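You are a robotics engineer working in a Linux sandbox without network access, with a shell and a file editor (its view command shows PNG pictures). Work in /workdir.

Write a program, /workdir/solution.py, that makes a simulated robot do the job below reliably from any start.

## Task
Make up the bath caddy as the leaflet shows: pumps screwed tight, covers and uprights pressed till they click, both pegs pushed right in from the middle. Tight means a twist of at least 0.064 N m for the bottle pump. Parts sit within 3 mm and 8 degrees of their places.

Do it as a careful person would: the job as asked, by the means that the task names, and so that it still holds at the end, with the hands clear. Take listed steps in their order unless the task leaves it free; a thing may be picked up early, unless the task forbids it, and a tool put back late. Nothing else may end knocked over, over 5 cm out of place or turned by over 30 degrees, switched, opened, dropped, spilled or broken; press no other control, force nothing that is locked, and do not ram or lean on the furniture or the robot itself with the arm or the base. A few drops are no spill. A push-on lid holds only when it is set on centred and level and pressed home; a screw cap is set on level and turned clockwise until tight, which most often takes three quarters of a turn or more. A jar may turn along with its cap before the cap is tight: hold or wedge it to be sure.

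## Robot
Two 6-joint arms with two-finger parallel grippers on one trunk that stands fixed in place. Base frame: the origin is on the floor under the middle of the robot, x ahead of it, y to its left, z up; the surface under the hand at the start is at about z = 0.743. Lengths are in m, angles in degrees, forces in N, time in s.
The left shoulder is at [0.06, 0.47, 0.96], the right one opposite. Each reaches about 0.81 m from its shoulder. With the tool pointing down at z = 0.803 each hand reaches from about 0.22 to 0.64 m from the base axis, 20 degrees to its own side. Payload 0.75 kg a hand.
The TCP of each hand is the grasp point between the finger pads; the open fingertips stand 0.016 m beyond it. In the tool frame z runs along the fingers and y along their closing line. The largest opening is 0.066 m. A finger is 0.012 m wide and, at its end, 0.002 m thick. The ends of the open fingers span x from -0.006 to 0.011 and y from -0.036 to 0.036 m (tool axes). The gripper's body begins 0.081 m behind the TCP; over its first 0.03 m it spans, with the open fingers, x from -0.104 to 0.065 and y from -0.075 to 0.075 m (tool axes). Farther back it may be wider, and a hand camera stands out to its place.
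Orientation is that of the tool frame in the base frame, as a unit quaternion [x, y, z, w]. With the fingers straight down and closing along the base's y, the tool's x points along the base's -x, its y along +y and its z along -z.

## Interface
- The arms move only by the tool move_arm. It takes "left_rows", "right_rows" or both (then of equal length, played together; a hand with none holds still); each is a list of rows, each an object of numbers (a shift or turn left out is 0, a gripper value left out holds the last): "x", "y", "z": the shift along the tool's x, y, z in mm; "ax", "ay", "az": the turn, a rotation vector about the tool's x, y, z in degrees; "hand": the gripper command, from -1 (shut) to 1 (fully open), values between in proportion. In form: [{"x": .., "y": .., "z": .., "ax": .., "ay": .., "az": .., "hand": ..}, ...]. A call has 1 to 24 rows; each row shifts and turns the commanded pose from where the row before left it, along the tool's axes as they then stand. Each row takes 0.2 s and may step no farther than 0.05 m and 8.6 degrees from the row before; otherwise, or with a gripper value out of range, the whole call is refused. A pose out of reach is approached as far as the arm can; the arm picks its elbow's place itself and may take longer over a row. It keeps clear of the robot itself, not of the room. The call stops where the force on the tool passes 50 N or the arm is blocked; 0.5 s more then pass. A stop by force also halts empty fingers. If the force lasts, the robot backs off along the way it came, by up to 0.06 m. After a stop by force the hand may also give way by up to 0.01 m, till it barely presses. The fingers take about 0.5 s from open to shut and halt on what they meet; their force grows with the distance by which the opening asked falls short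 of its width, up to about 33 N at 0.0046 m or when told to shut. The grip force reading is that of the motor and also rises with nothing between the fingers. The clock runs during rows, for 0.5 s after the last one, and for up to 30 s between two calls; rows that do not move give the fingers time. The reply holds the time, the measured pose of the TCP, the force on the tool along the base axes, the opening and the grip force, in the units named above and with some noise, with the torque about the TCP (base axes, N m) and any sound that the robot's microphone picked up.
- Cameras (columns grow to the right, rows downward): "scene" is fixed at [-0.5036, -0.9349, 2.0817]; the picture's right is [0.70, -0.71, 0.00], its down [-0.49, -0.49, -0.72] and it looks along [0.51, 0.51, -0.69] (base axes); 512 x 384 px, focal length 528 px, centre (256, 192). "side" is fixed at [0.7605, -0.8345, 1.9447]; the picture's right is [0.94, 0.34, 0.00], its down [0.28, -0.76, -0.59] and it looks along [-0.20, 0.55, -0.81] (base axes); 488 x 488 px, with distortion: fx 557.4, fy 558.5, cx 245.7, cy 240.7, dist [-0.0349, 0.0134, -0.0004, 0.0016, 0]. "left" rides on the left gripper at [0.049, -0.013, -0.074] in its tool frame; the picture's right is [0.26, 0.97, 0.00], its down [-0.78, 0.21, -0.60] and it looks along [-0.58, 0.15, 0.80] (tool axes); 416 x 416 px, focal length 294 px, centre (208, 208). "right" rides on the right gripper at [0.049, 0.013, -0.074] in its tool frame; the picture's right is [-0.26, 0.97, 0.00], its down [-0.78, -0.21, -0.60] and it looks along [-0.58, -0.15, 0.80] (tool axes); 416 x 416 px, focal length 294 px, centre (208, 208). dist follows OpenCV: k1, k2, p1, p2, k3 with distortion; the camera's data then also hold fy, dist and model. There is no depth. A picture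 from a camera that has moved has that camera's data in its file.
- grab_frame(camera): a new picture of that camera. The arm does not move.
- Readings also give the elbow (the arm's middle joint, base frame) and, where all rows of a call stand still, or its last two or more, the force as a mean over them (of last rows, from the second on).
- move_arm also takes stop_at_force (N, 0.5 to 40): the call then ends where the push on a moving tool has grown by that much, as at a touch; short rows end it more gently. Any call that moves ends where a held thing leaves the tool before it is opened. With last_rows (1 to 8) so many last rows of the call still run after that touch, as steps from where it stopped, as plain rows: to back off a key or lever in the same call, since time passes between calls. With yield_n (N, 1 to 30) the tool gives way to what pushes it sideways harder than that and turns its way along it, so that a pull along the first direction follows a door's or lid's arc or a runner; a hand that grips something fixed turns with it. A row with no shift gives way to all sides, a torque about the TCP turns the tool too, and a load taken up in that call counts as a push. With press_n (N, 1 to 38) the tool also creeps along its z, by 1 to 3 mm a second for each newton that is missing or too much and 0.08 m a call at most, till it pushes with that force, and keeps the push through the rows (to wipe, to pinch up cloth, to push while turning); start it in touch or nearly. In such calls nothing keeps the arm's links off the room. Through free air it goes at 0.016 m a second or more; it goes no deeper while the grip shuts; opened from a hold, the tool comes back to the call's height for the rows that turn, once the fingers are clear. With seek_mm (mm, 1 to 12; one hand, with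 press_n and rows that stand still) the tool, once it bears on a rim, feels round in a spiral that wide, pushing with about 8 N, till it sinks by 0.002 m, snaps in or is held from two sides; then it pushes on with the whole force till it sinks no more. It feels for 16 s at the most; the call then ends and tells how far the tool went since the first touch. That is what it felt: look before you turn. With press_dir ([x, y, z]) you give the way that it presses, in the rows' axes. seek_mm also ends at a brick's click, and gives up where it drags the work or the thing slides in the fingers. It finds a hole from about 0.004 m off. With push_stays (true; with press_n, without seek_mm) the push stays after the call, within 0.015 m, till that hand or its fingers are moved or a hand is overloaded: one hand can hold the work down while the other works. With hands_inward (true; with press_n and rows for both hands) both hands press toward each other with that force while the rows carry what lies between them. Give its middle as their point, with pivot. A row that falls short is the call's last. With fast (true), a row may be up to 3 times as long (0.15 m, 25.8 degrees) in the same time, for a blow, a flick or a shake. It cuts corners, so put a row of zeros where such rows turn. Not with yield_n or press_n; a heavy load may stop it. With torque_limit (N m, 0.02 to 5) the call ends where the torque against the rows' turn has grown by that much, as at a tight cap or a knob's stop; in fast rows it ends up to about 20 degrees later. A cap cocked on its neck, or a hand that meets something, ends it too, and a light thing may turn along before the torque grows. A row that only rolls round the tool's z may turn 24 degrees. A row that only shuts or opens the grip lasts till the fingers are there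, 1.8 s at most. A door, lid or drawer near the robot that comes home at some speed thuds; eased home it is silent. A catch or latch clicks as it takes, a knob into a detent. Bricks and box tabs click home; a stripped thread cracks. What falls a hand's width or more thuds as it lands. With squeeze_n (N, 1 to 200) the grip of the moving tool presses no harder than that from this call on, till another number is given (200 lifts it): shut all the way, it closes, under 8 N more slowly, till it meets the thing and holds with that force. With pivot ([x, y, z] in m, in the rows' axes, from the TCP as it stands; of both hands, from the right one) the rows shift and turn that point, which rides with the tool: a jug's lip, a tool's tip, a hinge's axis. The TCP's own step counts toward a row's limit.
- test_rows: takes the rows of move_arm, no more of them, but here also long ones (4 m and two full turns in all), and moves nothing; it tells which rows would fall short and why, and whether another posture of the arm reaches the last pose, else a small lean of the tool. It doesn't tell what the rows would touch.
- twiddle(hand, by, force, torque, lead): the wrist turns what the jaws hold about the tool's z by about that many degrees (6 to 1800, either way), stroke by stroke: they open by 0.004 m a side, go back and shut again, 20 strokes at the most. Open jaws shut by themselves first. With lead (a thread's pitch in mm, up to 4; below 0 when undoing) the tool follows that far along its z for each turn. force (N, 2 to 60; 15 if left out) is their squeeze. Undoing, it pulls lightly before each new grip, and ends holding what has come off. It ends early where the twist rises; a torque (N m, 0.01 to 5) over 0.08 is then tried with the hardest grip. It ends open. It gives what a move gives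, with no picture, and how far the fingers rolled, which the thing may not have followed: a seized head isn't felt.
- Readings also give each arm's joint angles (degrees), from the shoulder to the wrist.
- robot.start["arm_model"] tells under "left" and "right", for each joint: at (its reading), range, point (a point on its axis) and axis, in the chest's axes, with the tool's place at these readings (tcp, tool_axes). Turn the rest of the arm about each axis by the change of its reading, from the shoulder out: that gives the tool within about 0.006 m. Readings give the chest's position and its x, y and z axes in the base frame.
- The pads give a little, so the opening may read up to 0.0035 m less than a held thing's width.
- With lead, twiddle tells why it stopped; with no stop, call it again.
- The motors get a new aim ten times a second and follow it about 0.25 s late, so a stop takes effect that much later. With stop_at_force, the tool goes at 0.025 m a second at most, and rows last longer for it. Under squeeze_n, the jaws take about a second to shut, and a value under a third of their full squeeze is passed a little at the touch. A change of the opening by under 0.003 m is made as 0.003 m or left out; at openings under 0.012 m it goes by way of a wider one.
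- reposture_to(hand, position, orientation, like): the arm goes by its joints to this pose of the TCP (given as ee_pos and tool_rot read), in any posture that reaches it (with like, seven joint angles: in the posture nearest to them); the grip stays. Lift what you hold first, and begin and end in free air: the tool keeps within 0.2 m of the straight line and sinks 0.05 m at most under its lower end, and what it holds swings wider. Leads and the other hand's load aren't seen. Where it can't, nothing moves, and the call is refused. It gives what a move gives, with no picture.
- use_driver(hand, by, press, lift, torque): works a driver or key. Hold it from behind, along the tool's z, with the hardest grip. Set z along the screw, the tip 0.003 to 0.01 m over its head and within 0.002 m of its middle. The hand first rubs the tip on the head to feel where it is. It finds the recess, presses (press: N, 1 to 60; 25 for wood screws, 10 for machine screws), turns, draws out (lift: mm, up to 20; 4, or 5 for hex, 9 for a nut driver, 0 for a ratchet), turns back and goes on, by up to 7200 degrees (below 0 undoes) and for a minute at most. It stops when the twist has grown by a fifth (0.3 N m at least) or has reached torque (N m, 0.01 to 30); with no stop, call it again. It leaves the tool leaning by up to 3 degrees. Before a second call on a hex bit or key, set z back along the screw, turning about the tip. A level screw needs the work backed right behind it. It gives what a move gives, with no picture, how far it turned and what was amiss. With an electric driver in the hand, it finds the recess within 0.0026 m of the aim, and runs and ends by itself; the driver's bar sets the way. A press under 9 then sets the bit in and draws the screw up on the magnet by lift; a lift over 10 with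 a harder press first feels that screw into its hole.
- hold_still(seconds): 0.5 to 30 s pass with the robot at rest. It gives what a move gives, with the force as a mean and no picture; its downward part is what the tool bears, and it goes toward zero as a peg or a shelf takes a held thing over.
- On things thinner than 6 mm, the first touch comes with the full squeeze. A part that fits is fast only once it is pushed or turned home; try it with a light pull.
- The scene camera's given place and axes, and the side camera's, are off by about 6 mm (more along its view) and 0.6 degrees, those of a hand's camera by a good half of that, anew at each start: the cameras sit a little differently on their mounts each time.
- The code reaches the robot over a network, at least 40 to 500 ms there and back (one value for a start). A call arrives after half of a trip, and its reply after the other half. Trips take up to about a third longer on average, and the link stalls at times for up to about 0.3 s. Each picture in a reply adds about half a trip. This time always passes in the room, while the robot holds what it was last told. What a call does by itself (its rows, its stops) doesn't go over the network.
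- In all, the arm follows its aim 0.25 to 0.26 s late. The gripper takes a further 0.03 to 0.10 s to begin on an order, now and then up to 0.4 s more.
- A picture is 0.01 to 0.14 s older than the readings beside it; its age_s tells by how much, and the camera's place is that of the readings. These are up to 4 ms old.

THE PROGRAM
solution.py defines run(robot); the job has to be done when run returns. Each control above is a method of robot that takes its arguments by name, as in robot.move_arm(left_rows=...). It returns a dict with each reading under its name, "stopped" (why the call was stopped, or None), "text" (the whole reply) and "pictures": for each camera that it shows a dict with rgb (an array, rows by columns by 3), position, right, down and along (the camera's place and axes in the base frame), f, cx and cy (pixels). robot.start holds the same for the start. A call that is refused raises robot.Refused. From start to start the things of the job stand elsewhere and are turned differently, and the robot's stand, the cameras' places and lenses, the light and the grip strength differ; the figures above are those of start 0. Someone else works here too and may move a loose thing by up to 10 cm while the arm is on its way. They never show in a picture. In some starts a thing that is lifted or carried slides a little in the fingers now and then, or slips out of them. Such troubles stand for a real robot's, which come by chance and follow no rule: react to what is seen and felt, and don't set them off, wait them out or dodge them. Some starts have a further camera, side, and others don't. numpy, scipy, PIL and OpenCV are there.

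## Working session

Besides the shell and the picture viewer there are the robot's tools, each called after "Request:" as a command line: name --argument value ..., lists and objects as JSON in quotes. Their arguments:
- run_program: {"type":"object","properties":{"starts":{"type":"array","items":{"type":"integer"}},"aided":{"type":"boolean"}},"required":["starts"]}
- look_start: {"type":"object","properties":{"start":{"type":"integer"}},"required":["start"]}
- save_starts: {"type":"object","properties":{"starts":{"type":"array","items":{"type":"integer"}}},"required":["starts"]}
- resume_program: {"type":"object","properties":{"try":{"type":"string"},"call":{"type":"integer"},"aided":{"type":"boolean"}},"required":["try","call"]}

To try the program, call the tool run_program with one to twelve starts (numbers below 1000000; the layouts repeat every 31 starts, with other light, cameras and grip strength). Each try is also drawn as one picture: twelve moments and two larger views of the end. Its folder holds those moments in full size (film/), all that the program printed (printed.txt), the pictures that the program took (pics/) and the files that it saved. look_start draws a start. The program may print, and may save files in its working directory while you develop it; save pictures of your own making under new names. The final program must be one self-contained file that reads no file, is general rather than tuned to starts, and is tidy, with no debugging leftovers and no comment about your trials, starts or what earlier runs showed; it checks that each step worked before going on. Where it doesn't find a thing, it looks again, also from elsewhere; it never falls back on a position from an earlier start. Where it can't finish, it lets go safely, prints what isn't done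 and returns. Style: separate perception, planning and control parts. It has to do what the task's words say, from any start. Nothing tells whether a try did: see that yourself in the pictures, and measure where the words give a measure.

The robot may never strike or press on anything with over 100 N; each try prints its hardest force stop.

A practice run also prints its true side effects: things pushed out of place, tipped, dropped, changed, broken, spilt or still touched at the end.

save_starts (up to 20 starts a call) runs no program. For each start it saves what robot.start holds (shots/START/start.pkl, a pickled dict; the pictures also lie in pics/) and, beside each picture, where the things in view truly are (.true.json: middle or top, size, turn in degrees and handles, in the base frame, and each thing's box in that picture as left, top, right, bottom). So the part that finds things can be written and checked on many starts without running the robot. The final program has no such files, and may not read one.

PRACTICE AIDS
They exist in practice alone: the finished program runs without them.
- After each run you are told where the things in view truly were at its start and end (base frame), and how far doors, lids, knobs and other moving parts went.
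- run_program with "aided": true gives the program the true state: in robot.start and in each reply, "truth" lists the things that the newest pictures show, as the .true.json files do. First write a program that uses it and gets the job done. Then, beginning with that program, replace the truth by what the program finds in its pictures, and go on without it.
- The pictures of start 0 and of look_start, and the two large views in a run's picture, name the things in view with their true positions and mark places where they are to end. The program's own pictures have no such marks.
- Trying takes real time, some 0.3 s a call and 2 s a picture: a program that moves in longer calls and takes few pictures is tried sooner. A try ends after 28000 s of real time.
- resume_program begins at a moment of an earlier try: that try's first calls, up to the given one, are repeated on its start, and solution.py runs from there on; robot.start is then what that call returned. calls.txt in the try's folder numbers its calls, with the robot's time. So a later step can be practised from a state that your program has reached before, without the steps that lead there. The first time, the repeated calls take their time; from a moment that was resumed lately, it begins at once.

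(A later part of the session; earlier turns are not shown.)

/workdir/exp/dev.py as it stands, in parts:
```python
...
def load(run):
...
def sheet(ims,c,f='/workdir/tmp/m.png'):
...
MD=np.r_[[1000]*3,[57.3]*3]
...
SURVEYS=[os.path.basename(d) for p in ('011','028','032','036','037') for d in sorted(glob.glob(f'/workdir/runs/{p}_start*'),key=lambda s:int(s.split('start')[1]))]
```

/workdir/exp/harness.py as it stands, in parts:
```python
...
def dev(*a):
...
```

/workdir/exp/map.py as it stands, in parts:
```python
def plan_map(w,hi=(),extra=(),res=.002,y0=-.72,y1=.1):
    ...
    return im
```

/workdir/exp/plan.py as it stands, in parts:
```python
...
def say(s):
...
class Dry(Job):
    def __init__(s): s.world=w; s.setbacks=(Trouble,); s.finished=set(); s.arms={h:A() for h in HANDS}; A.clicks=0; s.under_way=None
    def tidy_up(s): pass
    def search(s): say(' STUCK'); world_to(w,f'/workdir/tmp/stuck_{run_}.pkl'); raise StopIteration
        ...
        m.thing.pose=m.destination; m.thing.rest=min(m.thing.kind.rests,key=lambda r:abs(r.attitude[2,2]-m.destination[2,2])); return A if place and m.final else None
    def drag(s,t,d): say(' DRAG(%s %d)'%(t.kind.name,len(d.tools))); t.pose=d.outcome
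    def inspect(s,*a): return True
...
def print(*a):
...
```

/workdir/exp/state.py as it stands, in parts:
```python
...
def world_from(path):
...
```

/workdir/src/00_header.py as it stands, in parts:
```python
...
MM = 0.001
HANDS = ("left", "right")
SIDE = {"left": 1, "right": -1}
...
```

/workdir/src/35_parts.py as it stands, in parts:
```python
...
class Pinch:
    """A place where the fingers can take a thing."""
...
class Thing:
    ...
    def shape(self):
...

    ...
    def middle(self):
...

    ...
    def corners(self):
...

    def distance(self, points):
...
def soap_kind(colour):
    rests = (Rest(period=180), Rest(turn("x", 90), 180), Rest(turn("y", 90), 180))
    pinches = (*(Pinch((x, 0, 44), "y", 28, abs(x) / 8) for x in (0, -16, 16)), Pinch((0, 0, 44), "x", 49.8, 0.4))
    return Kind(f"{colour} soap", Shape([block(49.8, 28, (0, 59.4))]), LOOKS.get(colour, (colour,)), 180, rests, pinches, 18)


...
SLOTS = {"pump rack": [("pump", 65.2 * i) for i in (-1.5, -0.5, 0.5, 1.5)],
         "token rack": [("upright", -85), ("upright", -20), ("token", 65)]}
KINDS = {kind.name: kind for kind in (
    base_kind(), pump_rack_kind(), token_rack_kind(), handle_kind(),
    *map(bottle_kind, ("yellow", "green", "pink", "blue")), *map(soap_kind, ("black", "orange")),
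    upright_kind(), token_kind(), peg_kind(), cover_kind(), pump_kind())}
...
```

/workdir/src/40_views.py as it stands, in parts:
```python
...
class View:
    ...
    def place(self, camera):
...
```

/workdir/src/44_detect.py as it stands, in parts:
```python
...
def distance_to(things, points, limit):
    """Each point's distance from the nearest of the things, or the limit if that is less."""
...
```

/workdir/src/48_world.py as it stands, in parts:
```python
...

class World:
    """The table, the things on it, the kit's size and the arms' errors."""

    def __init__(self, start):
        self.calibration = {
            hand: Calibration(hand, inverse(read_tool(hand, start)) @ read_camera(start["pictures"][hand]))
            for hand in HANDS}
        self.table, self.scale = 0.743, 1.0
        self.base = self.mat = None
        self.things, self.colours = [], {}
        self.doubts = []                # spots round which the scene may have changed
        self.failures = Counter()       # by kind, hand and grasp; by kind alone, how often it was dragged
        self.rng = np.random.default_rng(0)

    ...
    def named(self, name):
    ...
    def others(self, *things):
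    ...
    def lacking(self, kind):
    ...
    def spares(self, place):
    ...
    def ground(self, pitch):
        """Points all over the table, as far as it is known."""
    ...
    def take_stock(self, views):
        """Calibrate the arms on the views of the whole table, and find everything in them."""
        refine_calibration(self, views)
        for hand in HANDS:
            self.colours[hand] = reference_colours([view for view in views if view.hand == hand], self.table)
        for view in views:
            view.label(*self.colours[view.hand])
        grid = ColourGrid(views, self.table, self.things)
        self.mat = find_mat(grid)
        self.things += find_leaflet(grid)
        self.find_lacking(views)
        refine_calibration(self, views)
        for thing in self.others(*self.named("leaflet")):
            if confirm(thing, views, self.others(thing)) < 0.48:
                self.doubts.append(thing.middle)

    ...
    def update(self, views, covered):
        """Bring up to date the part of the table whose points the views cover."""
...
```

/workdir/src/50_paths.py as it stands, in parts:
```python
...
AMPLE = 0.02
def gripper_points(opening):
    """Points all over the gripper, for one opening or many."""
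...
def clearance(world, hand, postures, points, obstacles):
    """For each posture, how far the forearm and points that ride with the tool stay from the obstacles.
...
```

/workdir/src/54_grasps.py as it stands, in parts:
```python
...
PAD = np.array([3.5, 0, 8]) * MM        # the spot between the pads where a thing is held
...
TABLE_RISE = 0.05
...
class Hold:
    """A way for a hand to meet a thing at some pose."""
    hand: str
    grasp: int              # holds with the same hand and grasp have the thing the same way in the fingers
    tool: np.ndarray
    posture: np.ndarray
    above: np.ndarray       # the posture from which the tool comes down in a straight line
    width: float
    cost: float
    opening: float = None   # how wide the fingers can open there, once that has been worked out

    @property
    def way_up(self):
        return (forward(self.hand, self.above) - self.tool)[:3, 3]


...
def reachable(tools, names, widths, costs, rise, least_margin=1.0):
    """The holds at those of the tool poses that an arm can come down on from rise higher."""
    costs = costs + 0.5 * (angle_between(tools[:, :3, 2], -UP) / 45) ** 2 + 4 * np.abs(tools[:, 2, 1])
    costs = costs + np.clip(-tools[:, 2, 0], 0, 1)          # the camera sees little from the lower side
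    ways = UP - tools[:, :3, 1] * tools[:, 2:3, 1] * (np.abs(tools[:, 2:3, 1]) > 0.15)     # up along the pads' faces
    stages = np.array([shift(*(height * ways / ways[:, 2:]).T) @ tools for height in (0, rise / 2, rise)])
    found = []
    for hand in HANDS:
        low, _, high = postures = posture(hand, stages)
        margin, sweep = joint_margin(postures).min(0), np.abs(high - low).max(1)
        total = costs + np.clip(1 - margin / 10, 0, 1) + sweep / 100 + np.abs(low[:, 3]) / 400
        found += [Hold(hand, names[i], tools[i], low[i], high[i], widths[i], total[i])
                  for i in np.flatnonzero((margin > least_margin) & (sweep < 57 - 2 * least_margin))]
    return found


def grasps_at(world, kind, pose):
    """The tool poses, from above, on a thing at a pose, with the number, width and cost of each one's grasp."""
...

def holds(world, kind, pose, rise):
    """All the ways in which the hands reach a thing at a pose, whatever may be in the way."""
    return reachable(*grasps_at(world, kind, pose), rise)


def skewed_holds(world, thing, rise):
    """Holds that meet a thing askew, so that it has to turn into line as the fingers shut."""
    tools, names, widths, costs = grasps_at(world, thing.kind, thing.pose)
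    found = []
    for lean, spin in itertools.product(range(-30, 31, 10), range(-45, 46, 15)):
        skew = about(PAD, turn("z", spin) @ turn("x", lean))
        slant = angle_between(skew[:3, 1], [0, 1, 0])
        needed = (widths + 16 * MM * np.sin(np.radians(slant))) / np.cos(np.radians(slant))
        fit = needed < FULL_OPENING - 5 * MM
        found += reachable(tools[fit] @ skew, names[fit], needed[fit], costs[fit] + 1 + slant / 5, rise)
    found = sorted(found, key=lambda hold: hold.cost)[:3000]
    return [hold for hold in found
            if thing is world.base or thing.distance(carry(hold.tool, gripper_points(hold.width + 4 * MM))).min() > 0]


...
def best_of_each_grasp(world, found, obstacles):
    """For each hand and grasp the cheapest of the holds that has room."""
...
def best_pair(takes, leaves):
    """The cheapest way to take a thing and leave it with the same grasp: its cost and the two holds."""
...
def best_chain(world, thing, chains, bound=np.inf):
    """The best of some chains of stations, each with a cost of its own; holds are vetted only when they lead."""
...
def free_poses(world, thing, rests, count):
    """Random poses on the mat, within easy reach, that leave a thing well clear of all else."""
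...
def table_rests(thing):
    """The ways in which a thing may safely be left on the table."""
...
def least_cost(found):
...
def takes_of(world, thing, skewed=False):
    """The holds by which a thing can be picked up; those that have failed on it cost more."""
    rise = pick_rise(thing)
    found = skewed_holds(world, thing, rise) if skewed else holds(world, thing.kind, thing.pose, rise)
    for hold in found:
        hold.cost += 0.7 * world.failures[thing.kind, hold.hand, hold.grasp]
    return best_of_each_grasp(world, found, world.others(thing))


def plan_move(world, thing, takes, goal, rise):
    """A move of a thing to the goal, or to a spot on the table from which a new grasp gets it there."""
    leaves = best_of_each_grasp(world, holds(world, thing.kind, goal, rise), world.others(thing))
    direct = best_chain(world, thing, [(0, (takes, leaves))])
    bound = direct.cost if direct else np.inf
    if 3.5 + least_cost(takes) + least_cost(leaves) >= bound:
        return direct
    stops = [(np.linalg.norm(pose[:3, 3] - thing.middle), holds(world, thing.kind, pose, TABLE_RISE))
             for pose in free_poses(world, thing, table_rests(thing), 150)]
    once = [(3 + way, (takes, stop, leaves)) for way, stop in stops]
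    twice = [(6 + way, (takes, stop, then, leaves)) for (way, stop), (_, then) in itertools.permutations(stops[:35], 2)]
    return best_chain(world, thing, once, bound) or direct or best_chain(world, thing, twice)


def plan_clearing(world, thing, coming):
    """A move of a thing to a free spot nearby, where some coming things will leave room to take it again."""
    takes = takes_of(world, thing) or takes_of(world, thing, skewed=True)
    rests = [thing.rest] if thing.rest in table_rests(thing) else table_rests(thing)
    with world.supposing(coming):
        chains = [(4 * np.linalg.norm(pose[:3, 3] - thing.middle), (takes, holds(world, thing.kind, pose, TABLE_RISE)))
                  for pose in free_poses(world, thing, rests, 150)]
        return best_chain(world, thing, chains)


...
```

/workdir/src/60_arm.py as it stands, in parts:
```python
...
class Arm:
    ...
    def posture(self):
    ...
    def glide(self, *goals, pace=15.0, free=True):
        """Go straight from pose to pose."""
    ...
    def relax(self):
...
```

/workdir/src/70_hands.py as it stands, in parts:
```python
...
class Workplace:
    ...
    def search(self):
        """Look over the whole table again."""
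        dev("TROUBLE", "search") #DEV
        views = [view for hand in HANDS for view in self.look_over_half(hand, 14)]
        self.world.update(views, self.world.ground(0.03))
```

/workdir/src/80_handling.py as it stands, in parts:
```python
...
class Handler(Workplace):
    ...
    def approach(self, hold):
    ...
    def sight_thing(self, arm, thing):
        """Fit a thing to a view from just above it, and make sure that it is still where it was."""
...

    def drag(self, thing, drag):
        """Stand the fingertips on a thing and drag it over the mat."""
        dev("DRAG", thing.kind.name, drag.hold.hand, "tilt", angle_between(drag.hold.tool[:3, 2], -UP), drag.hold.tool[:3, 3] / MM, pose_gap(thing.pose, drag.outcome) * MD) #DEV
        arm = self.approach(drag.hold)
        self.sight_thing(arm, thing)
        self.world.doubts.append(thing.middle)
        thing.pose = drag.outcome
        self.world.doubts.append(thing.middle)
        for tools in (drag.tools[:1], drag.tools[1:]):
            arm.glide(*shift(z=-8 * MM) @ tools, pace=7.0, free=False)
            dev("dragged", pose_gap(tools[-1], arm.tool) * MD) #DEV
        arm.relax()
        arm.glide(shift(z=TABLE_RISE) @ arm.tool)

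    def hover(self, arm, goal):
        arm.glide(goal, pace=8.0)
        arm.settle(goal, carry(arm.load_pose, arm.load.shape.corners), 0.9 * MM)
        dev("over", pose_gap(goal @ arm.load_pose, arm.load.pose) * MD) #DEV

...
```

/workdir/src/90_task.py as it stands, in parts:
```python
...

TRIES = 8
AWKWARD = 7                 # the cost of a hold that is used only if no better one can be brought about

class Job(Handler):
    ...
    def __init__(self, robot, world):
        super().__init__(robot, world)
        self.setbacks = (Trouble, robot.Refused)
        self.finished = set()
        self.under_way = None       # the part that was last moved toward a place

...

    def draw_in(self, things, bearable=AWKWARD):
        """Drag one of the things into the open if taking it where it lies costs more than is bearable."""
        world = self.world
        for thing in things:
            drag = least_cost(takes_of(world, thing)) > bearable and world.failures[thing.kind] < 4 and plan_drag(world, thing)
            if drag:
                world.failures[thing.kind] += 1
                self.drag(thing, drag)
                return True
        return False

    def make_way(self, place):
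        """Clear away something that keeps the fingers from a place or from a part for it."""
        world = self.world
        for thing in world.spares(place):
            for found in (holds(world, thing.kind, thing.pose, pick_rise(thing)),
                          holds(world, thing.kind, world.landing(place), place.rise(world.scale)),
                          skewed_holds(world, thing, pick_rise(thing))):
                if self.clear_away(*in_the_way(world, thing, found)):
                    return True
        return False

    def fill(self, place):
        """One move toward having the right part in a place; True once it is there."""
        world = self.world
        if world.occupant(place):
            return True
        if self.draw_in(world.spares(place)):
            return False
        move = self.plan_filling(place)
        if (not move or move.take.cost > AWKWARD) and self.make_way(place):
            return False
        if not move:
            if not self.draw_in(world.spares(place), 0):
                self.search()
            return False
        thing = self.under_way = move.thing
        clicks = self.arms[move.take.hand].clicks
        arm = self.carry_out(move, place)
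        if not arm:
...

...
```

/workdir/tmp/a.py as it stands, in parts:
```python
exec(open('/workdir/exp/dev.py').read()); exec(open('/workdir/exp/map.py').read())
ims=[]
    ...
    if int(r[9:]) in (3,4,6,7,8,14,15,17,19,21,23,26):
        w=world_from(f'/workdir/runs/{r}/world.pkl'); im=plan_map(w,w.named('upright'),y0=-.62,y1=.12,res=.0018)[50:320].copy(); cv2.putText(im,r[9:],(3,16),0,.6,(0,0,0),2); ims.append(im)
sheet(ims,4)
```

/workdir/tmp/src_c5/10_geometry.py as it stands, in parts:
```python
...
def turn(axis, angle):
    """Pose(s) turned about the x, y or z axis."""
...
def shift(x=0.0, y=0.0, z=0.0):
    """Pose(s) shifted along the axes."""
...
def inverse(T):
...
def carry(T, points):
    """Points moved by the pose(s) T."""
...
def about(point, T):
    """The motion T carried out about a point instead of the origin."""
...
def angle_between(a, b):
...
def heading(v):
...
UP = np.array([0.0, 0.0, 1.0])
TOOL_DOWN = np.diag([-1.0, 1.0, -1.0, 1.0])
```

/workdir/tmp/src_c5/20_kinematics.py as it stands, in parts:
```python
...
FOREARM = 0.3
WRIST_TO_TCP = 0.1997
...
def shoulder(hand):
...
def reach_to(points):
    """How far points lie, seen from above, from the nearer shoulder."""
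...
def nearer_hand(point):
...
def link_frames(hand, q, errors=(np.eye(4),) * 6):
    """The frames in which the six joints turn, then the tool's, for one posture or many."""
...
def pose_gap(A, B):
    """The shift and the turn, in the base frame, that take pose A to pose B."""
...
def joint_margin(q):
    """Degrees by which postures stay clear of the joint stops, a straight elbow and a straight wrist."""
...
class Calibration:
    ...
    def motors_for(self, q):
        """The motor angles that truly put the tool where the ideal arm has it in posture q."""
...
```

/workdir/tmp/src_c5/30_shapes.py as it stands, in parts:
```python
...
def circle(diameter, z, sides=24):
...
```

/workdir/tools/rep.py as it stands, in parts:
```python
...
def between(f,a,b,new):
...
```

View /workdir/tmp/m.png

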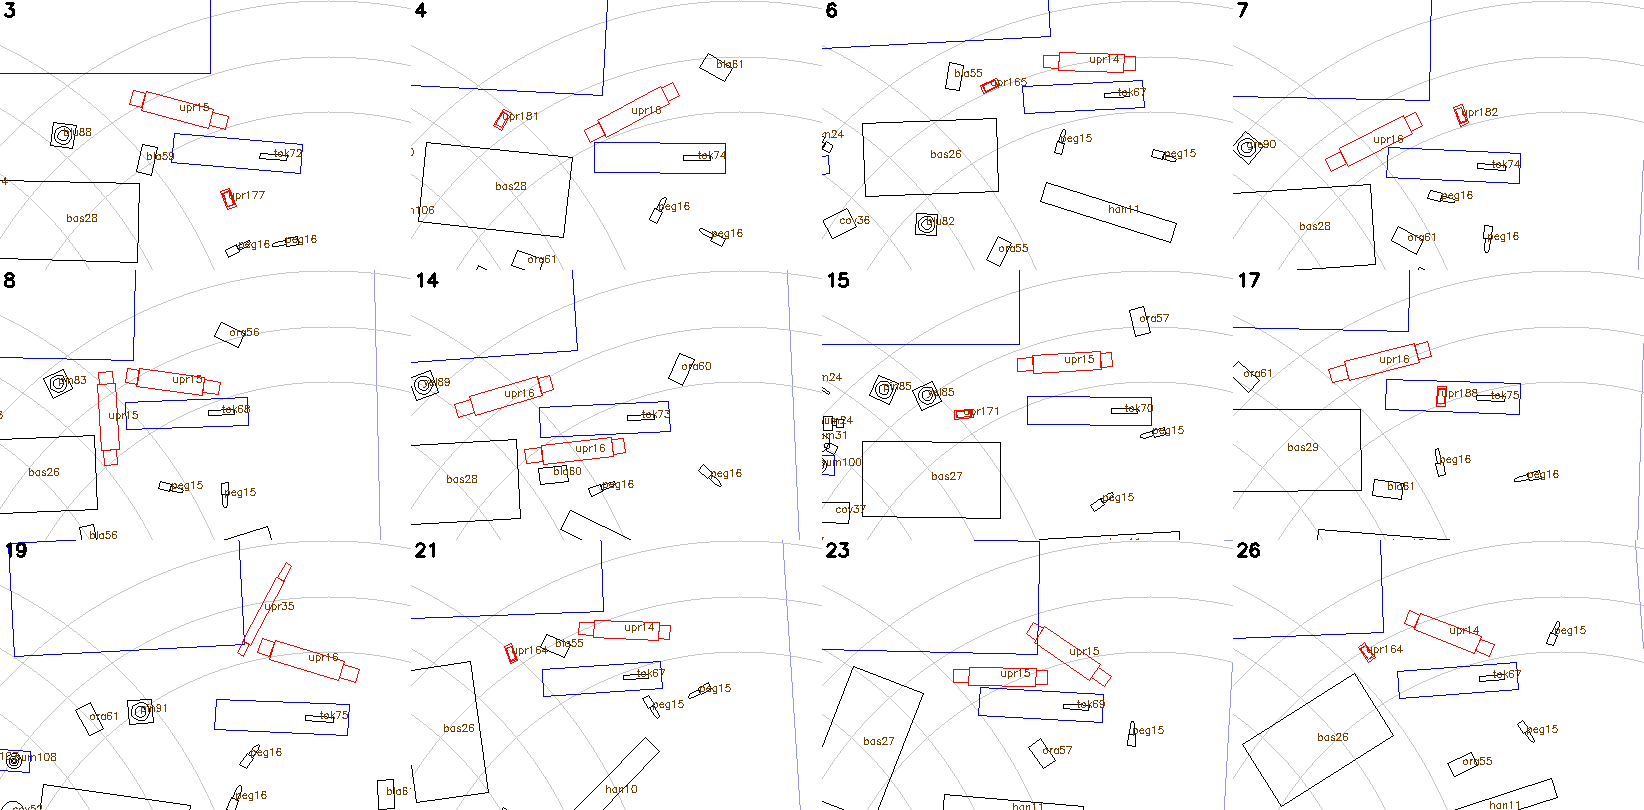

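```bash
cd /workdir && export OMP_NUM_THREADS=1; cat src/10_geometry.py | grep -A3 "^def" | grep -v '^--' | grep -E "^def|\"\"\"" | cut -c1-120; mkdir -p old; mv src/56_drags.py old/; cat > src/56_pushes.py <<'E'
# ======================================================================================================
# Planning: pushing a flat thing to where it can be taken
# ======================================================================================================

PUSH_OPENING = 5 * MM
PUSH_HEIGHT = 13.5 * MM     # of the pads, so that the fingertips just clear the mat


@dataclass
class Push:
    hand: str
    tools: np.ndarray       # the tool's way, from where it comes down
    outcome: np.ndarray     # the pose that the thing should then have
    cost: float


def pushing_tools(hand, spots):
    """Tool poses with the pads at some spots, leaning outward as far as the reach there needs."""
    outward = spots - shoulder(hand)
    lean = np.clip(330 * (np.linalg.norm(outward[:, :2], axis=1) - 0.578), 0, 62)
    return shift(*spots.T) @ turn("z", heading(outward)) @ turn("y", -lean) @ TOOL_DOWN @ shift(*-PAD)


def strokes(thing):
    """Ways to move a lying thing: a spot for the pads, the way they push, the thing's poses as they do, and a cost."""
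    along = thing.pose[:3, np.ptp(thing.shape.corners, axis=0).argmax()]
    frame = shift(*thing.middle[:2], thing.corners[:, 2].min()) @ turn("z", heading(along))
    length, width, height = carry(inverse(frame), thing.corners).max(0)
    shares = np.linspace(0, 1, 13)
    swings = [((0.6 * length * end, width * side, PUSH_HEIGHT), (0, -side, 0),
               about(np.array([-0.65 * length * end, 0, 0]), turn("z", -end * side * 72 * shares)), 1.0)
              for end in (-1, 1) for side in (-1, 1)]
    shoves = [((length * end, 0, PUSH_HEIGHT), (-end, 0, 0), shift(-end * 0.11 * shares), 1.5) for end in (-1, 1)]
    drags = [((0, 0, height + 2 * MM), (0, 0, 0), shift(*np.outer(way, shares)), 4.0) for way in circle(0.24, 0, 8)]
    return [(carry(frame, spot), frame[:3, :3] @ way, frame @ motions @ inverse(frame) @ thing.pose, cost)
            for spot, way, motions, cost in swings + shoves + drags]


def pushes(world, thing, others):
    """The pushes, of several lengths, that a hand can give a thing without bringing it or itself against the others."""
    points, outline = gripper_points(PUSH_OPENING), thing.shape.skin
    shaky = [other for other in others if other.kind.name not in SLOTS]
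    for (spot, way, poses, cost), hand in itertools.product(strokes(thing), HANDS):
        run_up = spot - np.outer(np.arange(60, 0, -2) * MM, way)
        apart = thing.distance(carry(pushing_tools(hand, run_up), points)).min(1) > 0
        touch = run_up[np.argmin(apart)]
        tools = pushing_tools(hand, np.vstack([touch - 9 * MM * way, carry(poses @ inverse(thing.pose), touch)]))
        postures = posture(hand, tools)
        count = int(np.cumprod(joint_margin(postures) > -1).sum())
        if count < 4:
            continue
        body = carry(poses[:count - 1], outline)
        gaps = np.minimum(distance_to(others, body, AMPLE), -world.mat.distance(body) + 0.01).min(1)
        free = clearance(world, hand, postures[:count], points, others) > 2.5 * MM
        free[1:] &= gaps > min(gaps[0] - 2 * MM, 0)
        risks = np.maximum.accumulate((1 - distance_to(shaky, body, 0.03).min(1) / 0.03) ** 2)
        for last in range(3, int(np.cumprod(free).sum()), 2):
            yield Push(hand, tools[:last + 1], poses[last - 1], cost + last / 25 + 3 * (risks[last - 1] - risks[0]))


def awkwardness(world, thing, pose):
    """What it would cost to take a thing at a pose, given that it may come to lie a little turned."""
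    poses = about(carry(pose, thing.shape.middle), turn("z", [-8, 0, 8])) @ pose
    found = (best_of_each_grasp(world, holds(world, thing.kind, pose, TABLE_RISE), world.others(thing))
             for pose in poses)
    return np.mean([min(least_cost(some), 15) for some in found])


def plan_push(world, thing):
    """The first of up to four pushes that best make a flat thing easier to take; or None."""
    if thing.corners[:, 2].max() > world.table + 0.038 or not thing.kind.period:
        return None
    least, best = awkwardness(world, thing, thing.pose) - 1, None
    queue, met, order = [(0.0, 0, thing.pose, [])], set(), itertools.count(1)
    while queue and queue[0][0] + 1 < least and len(met) < 500:
        spent, _, pose, chain = heapq.heappop(queue)
        cell = tuple(np.round(carry(pose, thing.shape.corners[[0, -1]])[:, :2].ravel() / 0.014))
        if cell not in met:
            met.add(cell)
            total = spent + awkwardness(world, thing, pose)
            if total < least:
                least, best = total, chain[0]
                plan_push.chain = chain, total, len(met) #DEV
            for push in pushes(world, Thing(thing.kind, pose), world.others(thing)) if len(chain) < 4 else ():
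                heapq.heappush(queue, (spent + push.cost, next(order), push.outcome, chain + [push]))
    return best
E
cat > exp/push.py <<'E'
exec(open('/workdir/exp/dev.py').read()); exec(open('/workdir/exp/map.py').read())
ims=[]
for r in SURVEYS:
    if int(r[9:]) in [(3,4,6,7,8,14),(15,17,37,21,54,26)][int(sys.argv[1])]:
        w=world_from(f'/workdir/runs/{r}/world.pkl'); w.things=[t for t in w.things if t.kind.name.split()[-1] not in('soap','bottle','token')]
        t=max(w.named('upright'),key=lambda t:least_cost(takes_of(w,t))); w.things=[o for o in w.things if o is t or o.kind.name!='upright']; t0=time.time(); plan_push.chain=[],99,0; p=plan_push(w,t); ch,tot,n=plan_push.chain
        print(r,'%.1f'%tot,n,['%.1f/%d'%(c.cost,len(c.tools)) for c in ch],'%.0fs'%(time.time()-t0))
        im=plan_map(w,[t],[Thing(t.kind,c.outcome) for c in ch],y0=-.7,y1=.12,res=.0018)
        for c in ch: cv2.polylines(im,[np.c_[(.12-c.tools[:,1,3])/.0018,(.95-c.tools[:,0,3])/.0018].astype('i4')],0,(255,0,255),2)
        im=im[50:300].copy(); cv2.putText(im,r[9:],(3,16),0,.6,(0,0,0),2); ims.append(im)
sheet(ims,2,f'/workdir/tmp/m{sys.argv[1]}.png')
E
cat > tools/two <<'E'
#!/bin/bash
# two SCRIPT : run with 0 and 1, join tmp/m0.png and m1.png
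cd /workdir; export OMP_NUM_THREADS=1; rm -f tmp/m.png tmp/m[01].png; python $1 0 & python $1 1; wait; python -c "
import cv2,numpy as np; cv2.imwrite('tmp/m.png',np.hstack([cv2.imread(f'tmp/m{i}.png') for i in (0,1)]))"
E
chmod +x tools/two; tools/two exp/push.py 2>&1 | tail -20
```

```text
def unit(v):
def wrap(angle, period=360.0):
def turn(axis, angle):
    """Pose(s) turned about the x, y or z axis."""
def shift(x=0.0, y=0.0, z=0.0):
    """Pose(s) shifted along the axes."""
def inverse(T):
def carry(T, points):
    """Points moved by the pose(s) T."""
def screw(x):
    """Pose from a shift (m) and a rotation vector (rad)."""
def unscrew(T):
def about(point, T):
    """The motion T carried out about a point instead of the origin."""
def angle_between(a, b):
def heading(v):
def swing(a, b):
    """The least turn that takes direction a to direction b."""
def blend(A, B, shares):
    """Poses on the straight way from A to B."""
def respace(points, marks, wanted):
    """Points at the wanted marks along a polyline whose corners lie at the given marks."""
011_start3 9.2 55 ['2.3/8', '4.3/8', '1.2/6'] 9s
011_start4 4.8 47 ['1.8/8', '1.4/10'] 10s
011_start6 11.1 136 ['4.5/14', '1.9/12', '1.2/6', '1.3/8'] 16s
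011_start7 7.9 29 ['1.1/4', '2.0/14', '1.1/4'] 15s
011_start8 11.2 22 ['5.8/10', '1.2/6'] 17s
028_start14 99.0 0 [] 0s
028_start15 5.8 276 ['1.8/8', '1.4/10', '1.2/6'] 61s
032_start17 99.0 0 [] 0s
032_start21 8.2 89 ['4.4/10', '1.4/6'] 47s
036_start26 7.8 39 ['4.2/6', '1.2/6'] 10s
037_start37 11.1 140 ['4.5/14', '1.9/12', '1.2/6', '1.3/8'] 16s
037_start54 6.7 7 ['2.0/14'] 2s
```

View /workdir/tmp/m.png

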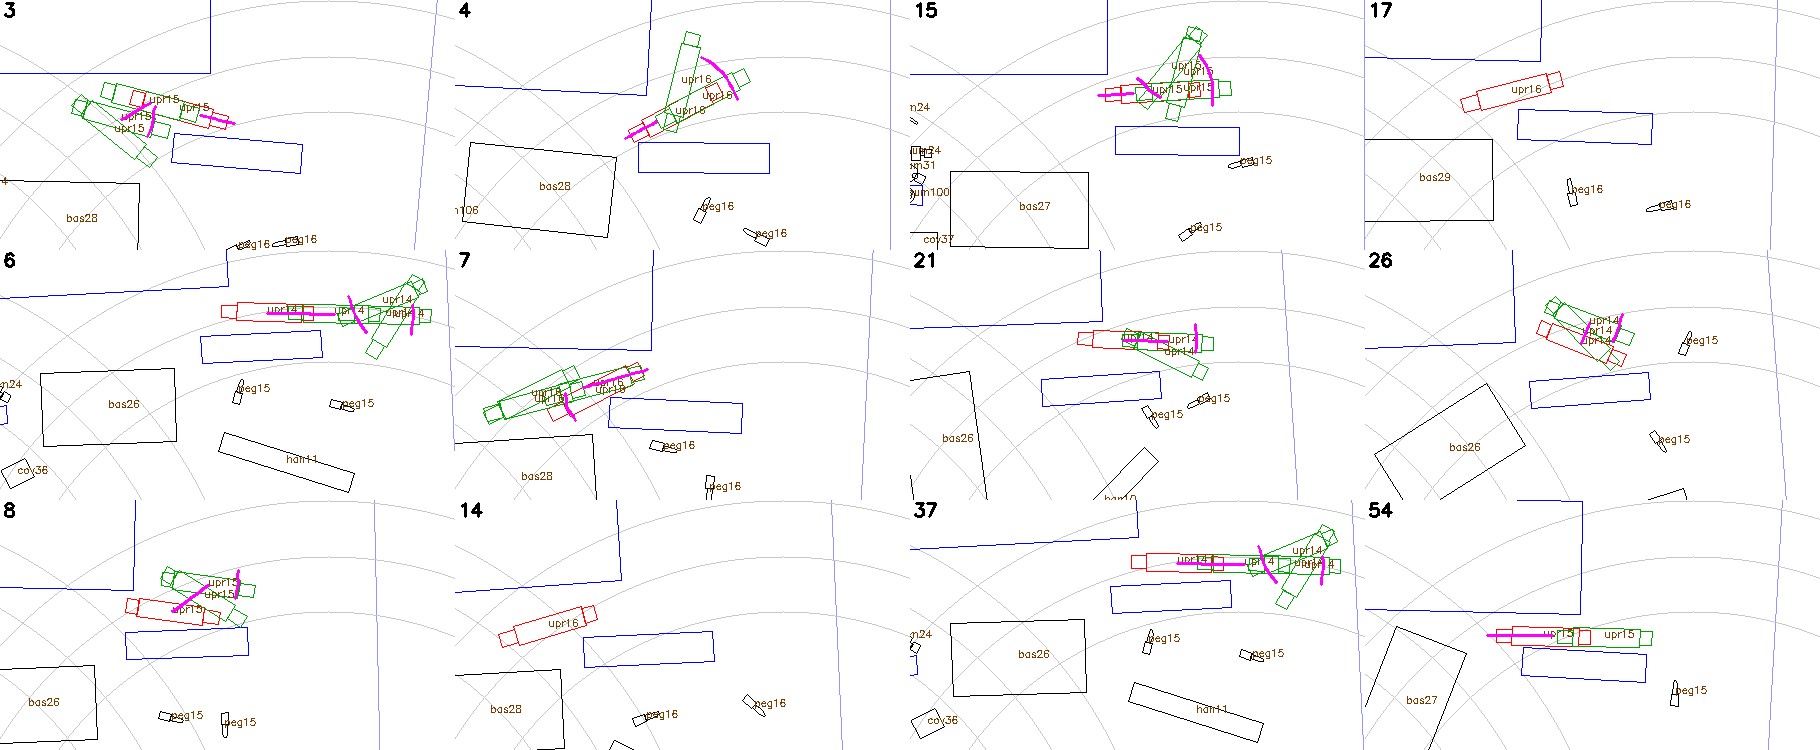

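```bash
cd /workdir && export OMP_NUM_THREADS=1; cat > tmp/a.py <<'E'
exec(open('/workdir/exp/dev.py').read())
print([j['range'] for j in pickle.load(open('shots/0/start.pkl','rb'))['arm_model']['right']['joints']])
for z in (.735,.755):
  for r in (.6,.64,.68,.70,.71,.72,.73,.74,.75):
    L=np.arange(0,90,1.); q=posture('right',shift(.06+r,-.47,z+.0135)@turn('y',-L)@TOOL_DOWN@shift(*-PAD)); q1=np.nan_to_num(q[:,1],nan=99)
    i=np.argmax(q1<66) if (q1<66).any() else joint_margin(q).argmax(); print('%.2f:%d(%.0f,%.0f)'%(r,L[i],q[i,1],q[i,4]),end=' ')
  print()
for r in SURVEYS:
    if int(r[9:]) in (3,6,8,14,17,21,26):
        w=world_from(f'/workdir/runs/{r}/world.pkl'); w.things=[t for t in w.things if t.kind.name.split()[-1] not in('soap','bottle','token')]
        thing=max(w.named('upright'),key=lambda t:least_cost(takes_of(w,t))); others=[o for o in w.things if o.kind.name!='upright']; points=gripper_points(PUSH_OPENING); s=r[9:]+' T%.3f'%w.table
        for spot,way,poses,cost in strokes(thing)[:7]:
            hand=nearer_hand(spot); run_up = spot - np.outer(np.arange(60, 0, -2) * MM, way)
            touch = run_up[np.argmin(thing.distance(carry(pushing_tools(hand, run_up), points)).min(1) > 0)]; st=touch-.009*way
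            q=posture(hand,pushing_tools(hand,st[None])); g=distance_to(others,carry(poses[:4],thing.shape.skin),.05).min(1)*1000
            s+=' | %.0f r%.0f+%.0f m%.0f c%.0f g%.0f'%(heading(way),reach_to(spot)*1000,np.linalg.norm(st-spot)*1000,joint_margin(q)[0],clearance(w,hand,np.nan_to_num(q),points,others)[0]*1000,g[2])
        print(s)
E
python tmp/a.py
```

```text
Traceback (most recent call last):
  File "/workdir/tmp/a.py", line 2, in <module>
    print([j['range'] for j in pickle.load(open('shots/0/start.pkl','rb'))['arm_model']['right']['joints']])
                               ~~~~~~~~~~~~~~~~~~~~~~~~~~~~~~~~~~~~~~~~~~~~~~~~~~~~~~~~~~~~~~~~~^^^^^^^^^^
KeyError: 'joints'
```

```bash
cd /workdir && export OMP_NUM_THREADS=1; sed -i "2s/.*/import re; print(re.findall(r\"'range': [^]]*\",str(pickle.load(open('shots\/0\/start.pkl','rb'))['arm_model']['right'])))/" tmp/a.py; python tmp/a.py
```

```text
["'range': [[-175.0, 175.0"]
0.60:4(66,72) 0.64:16(65,58) 0.68:29(66,42) 0.70:38(66,29) 0.71:43(66,22) 0.72:52(66,8) 0.73:50(69,15) 0.74:53(71,13) 0.75:56(74,11) 
0.60:3(65,77) 0.64:15(65,63) 0.68:27(66,49) 0.70:35(65,38) 0.71:39(66,32) 0.72:44(66,25) 0.73:52(66,12) 0.74:52(69,16) 0.75:55(71,13) 
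3 T0.730 | -15 r681+17 m5 c13 g4 | 165 r706+69 m-10 c-60 g11 | -15 r613+15 m5 c-9 g35 | 165 r641+21 m5 c18 g-12 | -105 r718+21 m-3 c3 g11 | 75 r607+15 m5 c6 g17 | 0 r659+0 m6 c14 g11
6 T0.746 | 179 r706+69 m-14 c-77 g-9 | -1 r674+17 m7 c-9 g24 | 179 r723+69 m-99 c20 g2 | -1 r692+17 m6 c-6 g5 | 89 r687+11 m5 c6 g18 | -91 r717+19 m1 c-7 g15 | 0 r697+0 m5 c7 g18
8 T0.730 | -8 r677+17 m5 c-4 g-2 | 172 r703+69 m-10 c-62 g3 | -8 r621+15 m5 c-11 g17 | 172 r650+19 m5 c15 g-11 | -98 r710+21 m-1 c-9 g5 | 82 r620+13 m5 c2 g11 | 0 r661+0 m5 c10 g4
14 T0.737 | -163 r713+69 m-99 c20 g-2 | 17 r679+17 m6 c-6 g12 | -163 r736+19 m-6 c-25 g15 | 17 r716+17 m3 c-8 g20 | 107 r687+15 m4 c4 g17 | -73 r696+17 m5 c3 g17 | 0 r712+0 m2 c-7 g17
17 T0.732 | -165 r721+69 m-99 c20 g1 | 15 r686+17 m5 c-5 g1 | -165 r744+69 m-99 c20 g3 | 15 r710+17 m3 c1 g23 | 105 r700+15 m2 c-5 g13 | -75 r738+19 m-6 c-19 g13 | 0 r713+0 m1 c-8 g13
21 T0.736 | 178 r671+19 m4 c4 g12 | -2 r640+15 m6 c6 g12 | 178 r704+69 m-12 c-77 g28 | -2 r675+17 m6 c7 g-5 | 88 r647+13 m6 c18 g14 | -92 r704+19 m1 c-10 g16 | 0 r671+0 m6 c17 g13
26 T0.731 | -21 r684+17 m5 c13 g11 | 159 r707+69 m-10 c-63 g20 | -21 r620+15 m5 c1 g39 | 159 r646+21 m5 c17 g-8 | -111 r718+21 m-3 c-8 g7 | 69 r615+15 m5 c6 g21 | 0 r663+0 m5 c20 g7
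```

```bash
cd /workdir && export OMP_NUM_THREADS=1; tools/ed <<'E'
rep('56_','PUSH_HEIGHT = 13.5 * MM     # of the pads, so that the fingertips just clear the mat\n','',
'np.clip(330 * (np.linalg.norm(outward[:, :2], axis=1) - 0.578), 0, 62)','np.interp(np.linalg.norm(outward[:, :2], axis=1), (0.59, 0.68, 0.71, 0.73), (0, 26, 37, 49))',
'joint_margin(postures) > -1','joint_margin(postures) > -2.5')
between('56_','    shares = np.linspace','def pushes(','''    level, shares = 9.5 * MM + 0.45 * min(height, 0.016), np.linspace(0, 1, 13)
    found = [((0, 0, height + 2 * MM), (0, 0, 0), shift(*np.outer(way, shares)), 5.0) for way in circle(0.24, 0, 8)]
    for end in (-length, length):
        inward = (-np.sign(end), 0, 0)
        found.append(((end, 0, level), inward, shift(*np.outer(inward, 0.11 * shares)), 1.5))
        for side in (-1, 1):
            turns = turn("z", -np.sign(end) * side * 72 * shares)
            found.append(((0.6 * end, width * side, level), (0, -side, 0), about(np.r_[-0.65 * end, 0, 0], turns), 1.0))
            found.append(((end, 0, level), inward, about(np.r_[-0.4 * end, 1.5 * length * side, 0], turns[:9]), 2.0))
    return [(carry(frame, spot), frame[:3, :3] @ way, frame @ motions @ inverse(frame) @ thing.pose, cost)
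            for spot, way, motions, cost in found]


''')
between('56_','        gaps = np.minimum(distance_to(others, body','        for last in','''        gaps = np.minimum(distance_to(shaky, body, 0.03), 0.01 - world.mat.distance(body)).min(1)
        free = clearance(world, hand, postures[:count], points, others) > 2 * MM
        free[1:] &= (gaps > min(gaps[0] - 2 * MM, 0)) & (distance_to(racks, body, 0).min(1) > -5 * MM)
        risks = np.maximum.accumulate((1 - gaps / 0.03) ** 2)
''')
rep('56_','''    shaky = [other for other in others if other.kind.name not in SLOTS]
''','''    racks = [other for other in others if other.kind.name in SLOTS]
    shaky = [other for other in others if other not in racks]
''','''that a hand can give a thing without bringing it or itself against the others."""''','''that a hand can give a thing; of the others, it may graze only the racks."""''',
'''        run_up = spot''','''        if np.linalg.norm((spot - shoulder(hand))[:2]) > 0.75:
            continue
        run_up = spot''')
E
cat > tmp/a.py <<'E'
exec(open('/workdir/exp/dev.py').read())
D=[]
for r in SURVEYS:
    w=world_from(f'/workdir/runs/{r}/world.pkl')
    for h in HANDS: q=posture(h,pushing_tools(h,np.array([[.75,.3*SIDE[h],.755]])))[0]; D.append(w.calibration[h].motors_for(q)-q)
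print(q,np.mean(D,0),np.std(D,0),np.max(D,0))
E
python tmp/a.py; tools/two exp/push.py 2>&1 | tail -20
```

```text
[13.84 68.86 38.69  0.   35.07 -0.  ] [-0.1  -0.2   0.17  0.14 -0.24  0.09] [1.03 0.35 0.62 2.94 1.55 2.01] [2.16 0.45 1.93 6.29 3.32 5.04]
028_start15 4.5 40 ['1.6/10', '1.3/8'] 16s
032_start17 99.0 0 [] 0s
032_start21 6.2 141 ['1.5/4', '2.0/14', '1.4/10'] 18s
036_start26 5.0 2 ['1.1/4'] 2s
037_start37 10.0 384 ['5.4/10', '2.0/14', '1.4/12'] 30s
037_start54 7.2 5 ['1.9/10'] 2s
011_start3 7.3 43 ['2.9/10', '2.5/6'] 6s
011_start4 4.5 55 ['2.0/12', '1.2/6'] 8s
011_start6 10.0 364 ['5.4/10', '2.0/14', '1.4/12'] 28s
011_start7 7.1 109 ['2.9/8', '1.9/10'] 36s
011_start8 8.4 84 ['5.3/8', '2.0/14'] 8s
028_start14 6.0 7 ['2.1/12'] 6s
```

```bash
cd /workdir && export OMP_NUM_THREADS=1; tools/ed <<'E'
between('56_','    for end in (-length, length):','    return [(carry(frame','''    for end in (-length, length):
        inward, on_top = (-np.sign(end), 0, 0), (0.55 * end, 0, height + 2 * MM)
        found += [((end, 0, level), inward, shift(*np.outer(inward, 0.11 * shares)), 1.5),
                  (on_top, (0, 0, 0), shift(*np.outer(inward, -0.12 * shares)), 5.0)]
        for side in (-1, 1):
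            turns = turn("z", -np.sign(end) * side * 72 * shares)
            pivoting = about(np.r_[-0.65 * end, 0, 0], turns)
            found += [((0.6 * end, width * side, level), (0, -side, 0), pivoting, 1.0),
                      ((end, 0, level), inward, about(np.r_[-0.4 * end, 1.5 * length * side, 0], turns[:9]), 2.0),
                      (on_top, (0, 0, 0), pivoting, 4.5)]
''')
rep('56_','points, others) > 2 * MM','points, others) > MM')
E
cat > tmp/a.py <<'E'
exec(open('/workdir/exp/dev.py').read())
for r in SURVEYS:
    if int(r[9:]) in (6,8,17):
        w=world_from(f'/workdir/runs/{r}/world.pkl'); w.things=[t for t in w.things if t.kind.name.split()[-1] not in('soap','bottle','token')]
        thing=max(w.named('upright'),key=lambda t:least_cost(takes_of(w,t))); others=[o for o in w.things if o.kind.name!='upright']; points=gripper_points(PUSH_OPENING); s=r[9:]+' T%.3f'%w.table
        for spot,way,poses,cost in [x for x in strokes(thing) if x[3]<2]:
            hand=nearer_hand(spot); run_up = spot - np.outer(np.arange(60, 0, -2) * MM, way)
            touch = run_up[np.argmin(thing.distance(carry(pushing_tools(hand, run_up), points)).min(1) > 0)]; st=touch-.009*way
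            q=posture(hand,pushing_tools(hand,np.array([st,touch+.03*way]))); g=distance_to(others,carry(poses[:4],thing.shape.skin),.05).min(1)*1000
            P=carry(pushing_tools(hand,st[None])[0],points)
            s+='\n | %.0f r%.0f+%.0f m%.0f c%s g%.0f'%(heading(way),reach_to(spot)*1000,np.linalg.norm(st-spot)*1000,joint_margin(q)[0],(clearance(w,hand,np.nan_to_num(q),points,others)*1000).round(),g[2])+str((points[distance_to(others,P,.05).argmin()]*1000).round())
        print(s)
E
python tmp/a.py; tools/two exp/push.py 2>&1 | tail -20
```

```text
6 T0.746
 | 89 r687+11 m-0 c[ 9. 10.] g18[ 15. -10. -17.]
 | 179 r706+15 m-0 c[-6.  7.] g-9[ 73.   0. -61.]
 | -1 r674+17 m1 c[-7. 12.] g24[10.  3.  7.]
 | -91 r717+13 m-0 c[-5.  6.] g15[ 73. -35. -61.]
 | 179 r723+69 m-99 c[ 20. -12.] g2[-17.  22. -24.]
 | -1 r692+17 m-0 c[-3.  2.] g5[11.  8.  3.]
8 T0.730
 | -98 r710+15 m-2 c[-5. 12.] g5[ 73. -35. -61.]
 | -8 r677+15 m-1 c[-1. 14.] g-2[12.  4. -2.]
 | 172 r703+69 m-99 c[ 20. -12.] g3[ 73.  26. -82.]
 | 82 r620+13 m-0 c[6. 8.] g11[13. 10. -7.]
 | -8 r621+15 m-1 c[-8. 13.] g17[10. -3.  7.]
 | 172 r650+15 m-1 c[20.  5.] g-11[ 21.  21. -31.]
17 T0.732
 | 105 r700+11 m-2 c[10.  8.] g13[ 73. -35. -61.]
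 | -165 r721+17 m-5 c[-13.  10.] g1[ 73.  18. -66.]
 | 15 r686+17 m-1 c[0. 4.] g1[13. 10. -7.]
 | -75 r738+19 m-8 c[-13. -10.] g13[ 73.  18. -66.]
 | -165 r744+69 m-99 c[20. 20.] g3[-2. -2. 17.]
 | 15 r710+17 m-2 c[  8. -10.] g23[ 15.  16. -17.]
028_start15 4.5 40 ['1.6/10', '1.3/8'] 22s
032_start17 99.0 0 [] 30s
032_start21 6.2 146 ['1.5/4', '2.0/14', '1.4/10'] 25s
036_start26 5.0 2 ['1.1/4'] 5s
037_start37 10.2 494 ['5.5/14', '1.9/10', '1.4/10'] 43s
037_start54 7.2 5 ['1.9/10'] 3s
011_start3 7.3 47 ['2.9/10', '2.5/6'] 9s
011_start4 4.5 55 ['2.0/12', '1.2/6'] 12s
011_start6 10.0 479 ['5.4/10', '2.0/14', '1.4/12'] 47s
011_start7 7.1 113 ['2.9/8', '1.9/10'] 49s
011_start8 8.4 129 ['5.3/8', '2.0/14'] 14s
028_start14 6.0 7 ['2.1/12'] 9s
```

```bash
cd /workdir && export OMP_NUM_THREADS=1; tools/ed <<'E'
between('56_','def plan_push(',None,'''def overreach(world, thing, pose):
    """By how much a forearm is too short to take a thing at a pose with some ease."""
    tools, _, _, costs = grasps_at(world, thing.kind, pose)
    wrists = carry(tools, -WRIST_TO_TCP * UP)
    lowest_elbow = link_frames("left", [0, 64, 0, 0, 0, 0])[2][:3, 3]
    spans = np.hypot(reach_to(wrists) - reach_to(lowest_elbow), wrists[:, 2] - lowest_elbow[2])
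    return max(0.0, np.min(spans + 0.004 * costs, where=tools[:, 2, 2] < -0.75, initial=1) - FOREARM)


def plan_push(world, thing):
    """The first of up to five pushes that best make a flat thing easier to take; or None."""
    if thing.corners[:, 2].max() > world.table + 0.038 or not thing.kind.period:
        return None
    least, best = awkwardness(world, thing, thing.pose) - 1, None
    queue, met, order = [(0.0, 0, thing.pose, [])], set(), itertools.count(1)
    while queue and queue[0][0] + 1 < least and len(met) < 300:
        *_, pose, chain = heapq.heappop(queue)
        cell = tuple(np.round(carry(pose, thing.shape.corners[[0, -1]])[:, :2].ravel() / 0.014))
        if cell in met:
            continue
        met.add(cell)
        spent = sum(push.cost for push in chain)
        total = spent + awkwardness(world, thing, pose)
        if total < least:
            least, best = total, chain[0]
            plan_push.chain = chain, total, len(met) #DEV
        for push in pushes(world, Thing(thing.kind, pose), world.others(thing)) if len(chain) < 5 else ():
            estimate = spent + push.cost + 70 * overreach(world, thing, push.outcome)
            heapq.heappush(queue, (estimate, next(order), push.outcome, chain + [push]))
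    return best
''')
rep('56_','least_cost(some), 15)','least_cost(some), 25)')
E
tools/two exp/push.py 2>&1 | tail -20
```

```text
028_start15 4.5 3 ['2.4/10'] 2s
032_start17 16.0 69 ['5.7/14', '1.5/4', '2.2/6', '4.8/8'] 9s
032_start21 6.6 49 ['1.5/4', '2.3/8', '1.3/8'] 8s
036_start26 5.0 2 ['1.1/4'] 1s
037_start37 10.2 39 ['5.4/12', '1.2/6', '2.4/10'] 5s
037_start54 7.2 5 ['1.9/10'] 3s
011_start3 7.3 13 ['2.9/10', '2.5/6'] 3s
011_start4 5.0 42 ['1.8/6', '1.6/10'] 7s
011_start6 12.6 40 ['5.4/12', '1.1/4', '2.1/4', '1.2/6'] 6s
011_start7 7.1 13 ['2.9/8', '1.9/10'] 22s
011_start8 8.4 18 ['5.3/8', '2.0/14'] 3s
028_start14 6.0 3 ['2.1/12'] 2s
```

```bash
cd /workdir && export OMP_NUM_THREADS=1; tools/ed <<'E'
rep('56_','''    tools: np.ndarray       # the tool's way, from where it comes down
    outcome: np.ndarray     # the pose that the thing should then have
    cost: float
''','''    above: np.ndarray       # the posture from which the tool comes down
    tools: np.ndarray       # its way from there
    outcome: np.ndarray     # the pose that the thing should then have
    cost: float
    opening: float = PUSH_OPENING
''','''        postures = posture(hand, tools)
        count = int(np.cumprod(joint_margin(postures) > -2.5).sum())
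        if count < 4:
''','''        postures, above = posture(hand, tools), posture(hand, shift(z=0.04) @ tools[0])
        count = int(np.cumprod(joint_margin(postures) > -2.5).sum())
        if count < 4 or joint_margin(above) < -2.5 or clearance(world, hand, above, points, others) < 2 * MM:
''','Push(hand, tools[:last + 1], poses[last - 1], cost + last / 25 + 3 * (risks[last - 1] - risks[0]))',
'Push(hand, above, tools[:last + 1], poses[last - 1], cost + last / 25 + risks[last - 1] - risks[0])',
'risks = np.max','risks = 3 * np.max')
between('80_','    def drag(self','    def hover(','''    def push(self, thing, push):
        """Push or drag a thing over the mat with the fingertips."""
        dev("PUSH", thing.kind.name, push.hand, "cost", push.cost, "tilt", angle_between(push.tools[0, :3, 2], -UP), "at", thing.middle / MM, heading(thing.pose[:3, 2]), "to", carry(push.outcome, thing.shape.middle) / MM, heading(push.outcome[:3, 2])) #DEV
        arm = self.approach(push)
        tools = self.sight_thing(arm, thing) @ push.tools
        self.world.doubts.append(thing.middle)
        for stretch in (tools[:1], tools[1:]):
            arm.glide(*stretch, pace=6.0, free=False)
            dev("pushed", pose_gap(stretch[-1], arm.tool) * MD) #DEV
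        thing.pose = push.outcome
        arm.relax()
        arm.glide(shift(z=0.04) @ arm.tool)

''')
between('90_','    def draw_in(','    def make_way(','''    def draw_in(self, things, bearable=AWKWARD):
        """Push one of the things toward the open if taking it where it lies costs more than is bearable."""
        world = self.world
        for thing in things:
            if least_cost(takes_of(world, thing)) > bearable and self.pushes[thing.kind] < MOST_PUSHES:
                push = plan_push(world, thing)
                if push:
                    self.pushes[thing.kind] += 1
                    self.push(thing, push)
                    return True
        return False

''')
rep('90_','''        if self.draw_in(world.spares(place)):
            return False
''','''        while self.draw_in(world.spares(place)):
            self.tidy_up()
''','''            if not self.draw_in(world.spares(place), 0):
                self.search()
''','''            if world.lacking(KINDS[place.part]):
                self.search()
            elif not self.draw_in(world.spares(place), 0):
                world.doubts += [thing.middle for thing in world.spares(place)]
                dev("TROUBLE", "no plan") #DEV
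''','TRIES = 8\n','TRIES, MOST_PUSHES = 8, 12\n','''        self.finished = set()
''','''        self.finished, self.pushes = set(), Counter()
''')
rep('48_','# by kind, hand and grasp; by kind alone, how often it was dragged','# by kind, hand and grasp')
between('54_','    stops = [(np.linalg.norm','def plan_clearing','''    for count in (150, 700):
        stops = [(np.linalg.norm(pose[:3, 3] - thing.middle), holds(world, thing.kind, pose, TABLE_RISE))
                 for pose in free_poses(world, thing, table_rests(thing), count)]
        move = best_chain(world, thing, [(3 + way, (takes, stop, leaves)) for way, stop in stops], bound) or direct
        if move:
            return move
    firsts = sorted(stops, key=lambda stop: best_pair(takes, stop[1])[0])[:30]
    seconds = sorted(stops, key=lambda stop: best_pair(stop[1], leaves)[0])[:30]
    return best_chain(world, thing, [(6 + way, (takes, stop, then, leaves))
                                     for way, stop in firsts + stops[:20] for _, then in seconds + stops[20:40]])


''')
rep('54_','''def holds(world, kind, pose, rise):''','''def holds(world, kind, pose, rise, least_margin=1.0):''','''reachable(*grasps_at(world, kind, pose), rise)''','''reachable(*grasps_at(world, kind, pose), rise, least_margin)''',
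'holds(world, thing.kind, thing.pose, rise)\n','holds(world, thing.kind, thing.pose, rise, -1.0)\n',
'costs[fit] + 1 + slant / 5, rise)','costs[fit] + 1 + slant / 5, rise, -1.0)',
'total = costs + np.clip(1 - margin / 10, 0, 1) + sweep','total = costs + np.interp(margin, (-2, 1, 10), (4, 0.9, 0)) + sweep')
rep('35_','''    pinches = (*(Pinch((x, 0, 44), "y", 28, abs(x) / 8) for x in (0, -16, 16)), Pinch((0, 0, 44), "x", 49.8, 0.4))
''','''    pinches = (Pinch((0, 0, 44), "y", 28), *(Pinch((x, 0, 49), "y", 28, 2) for x in (-16, 16)),
               Pinch((0, 0, 44), "x", 49.8, 0.4), *(Pinch((0, y, 51), "x", 49.8, 2.4) for y in (-6, 6)))
''')
rep('70_','''        self.world.update(views, self.world.ground(0.03))''','''        self.world.update(views, self.world.ground(0.03))
        self.world.doubts += [thing.middle for thing in self.world.loose if thing.score < SURE]''')
rep('48_','self.others(thing)) < 0.48:','self.others(thing)) < SURE:','class World:','SURE = 0.48     # a thing that the pictures bear out less well than this is looked at again from close by\n\n\nclass World:')
rep('exp/plan.py',"def drag(s,t,d): say(' DRAG(%s %d)'%(t.kind.name,len(d.tools)))","def push(s,t,d): say(' PUSH(%s %.0f)'%(t.kind.name[:3],d.cost))","s.finished=set();","s.finished=set(); s.pushes=Counter();")
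E
cat tmp/surveys.txt | xargs tools/plans > tmp/plans.txt; cat tmp/plans.txt
```

```text
Still running in the background as job /tmp/bash_jobs.1000/bf2172047775 (pid 10305).
```

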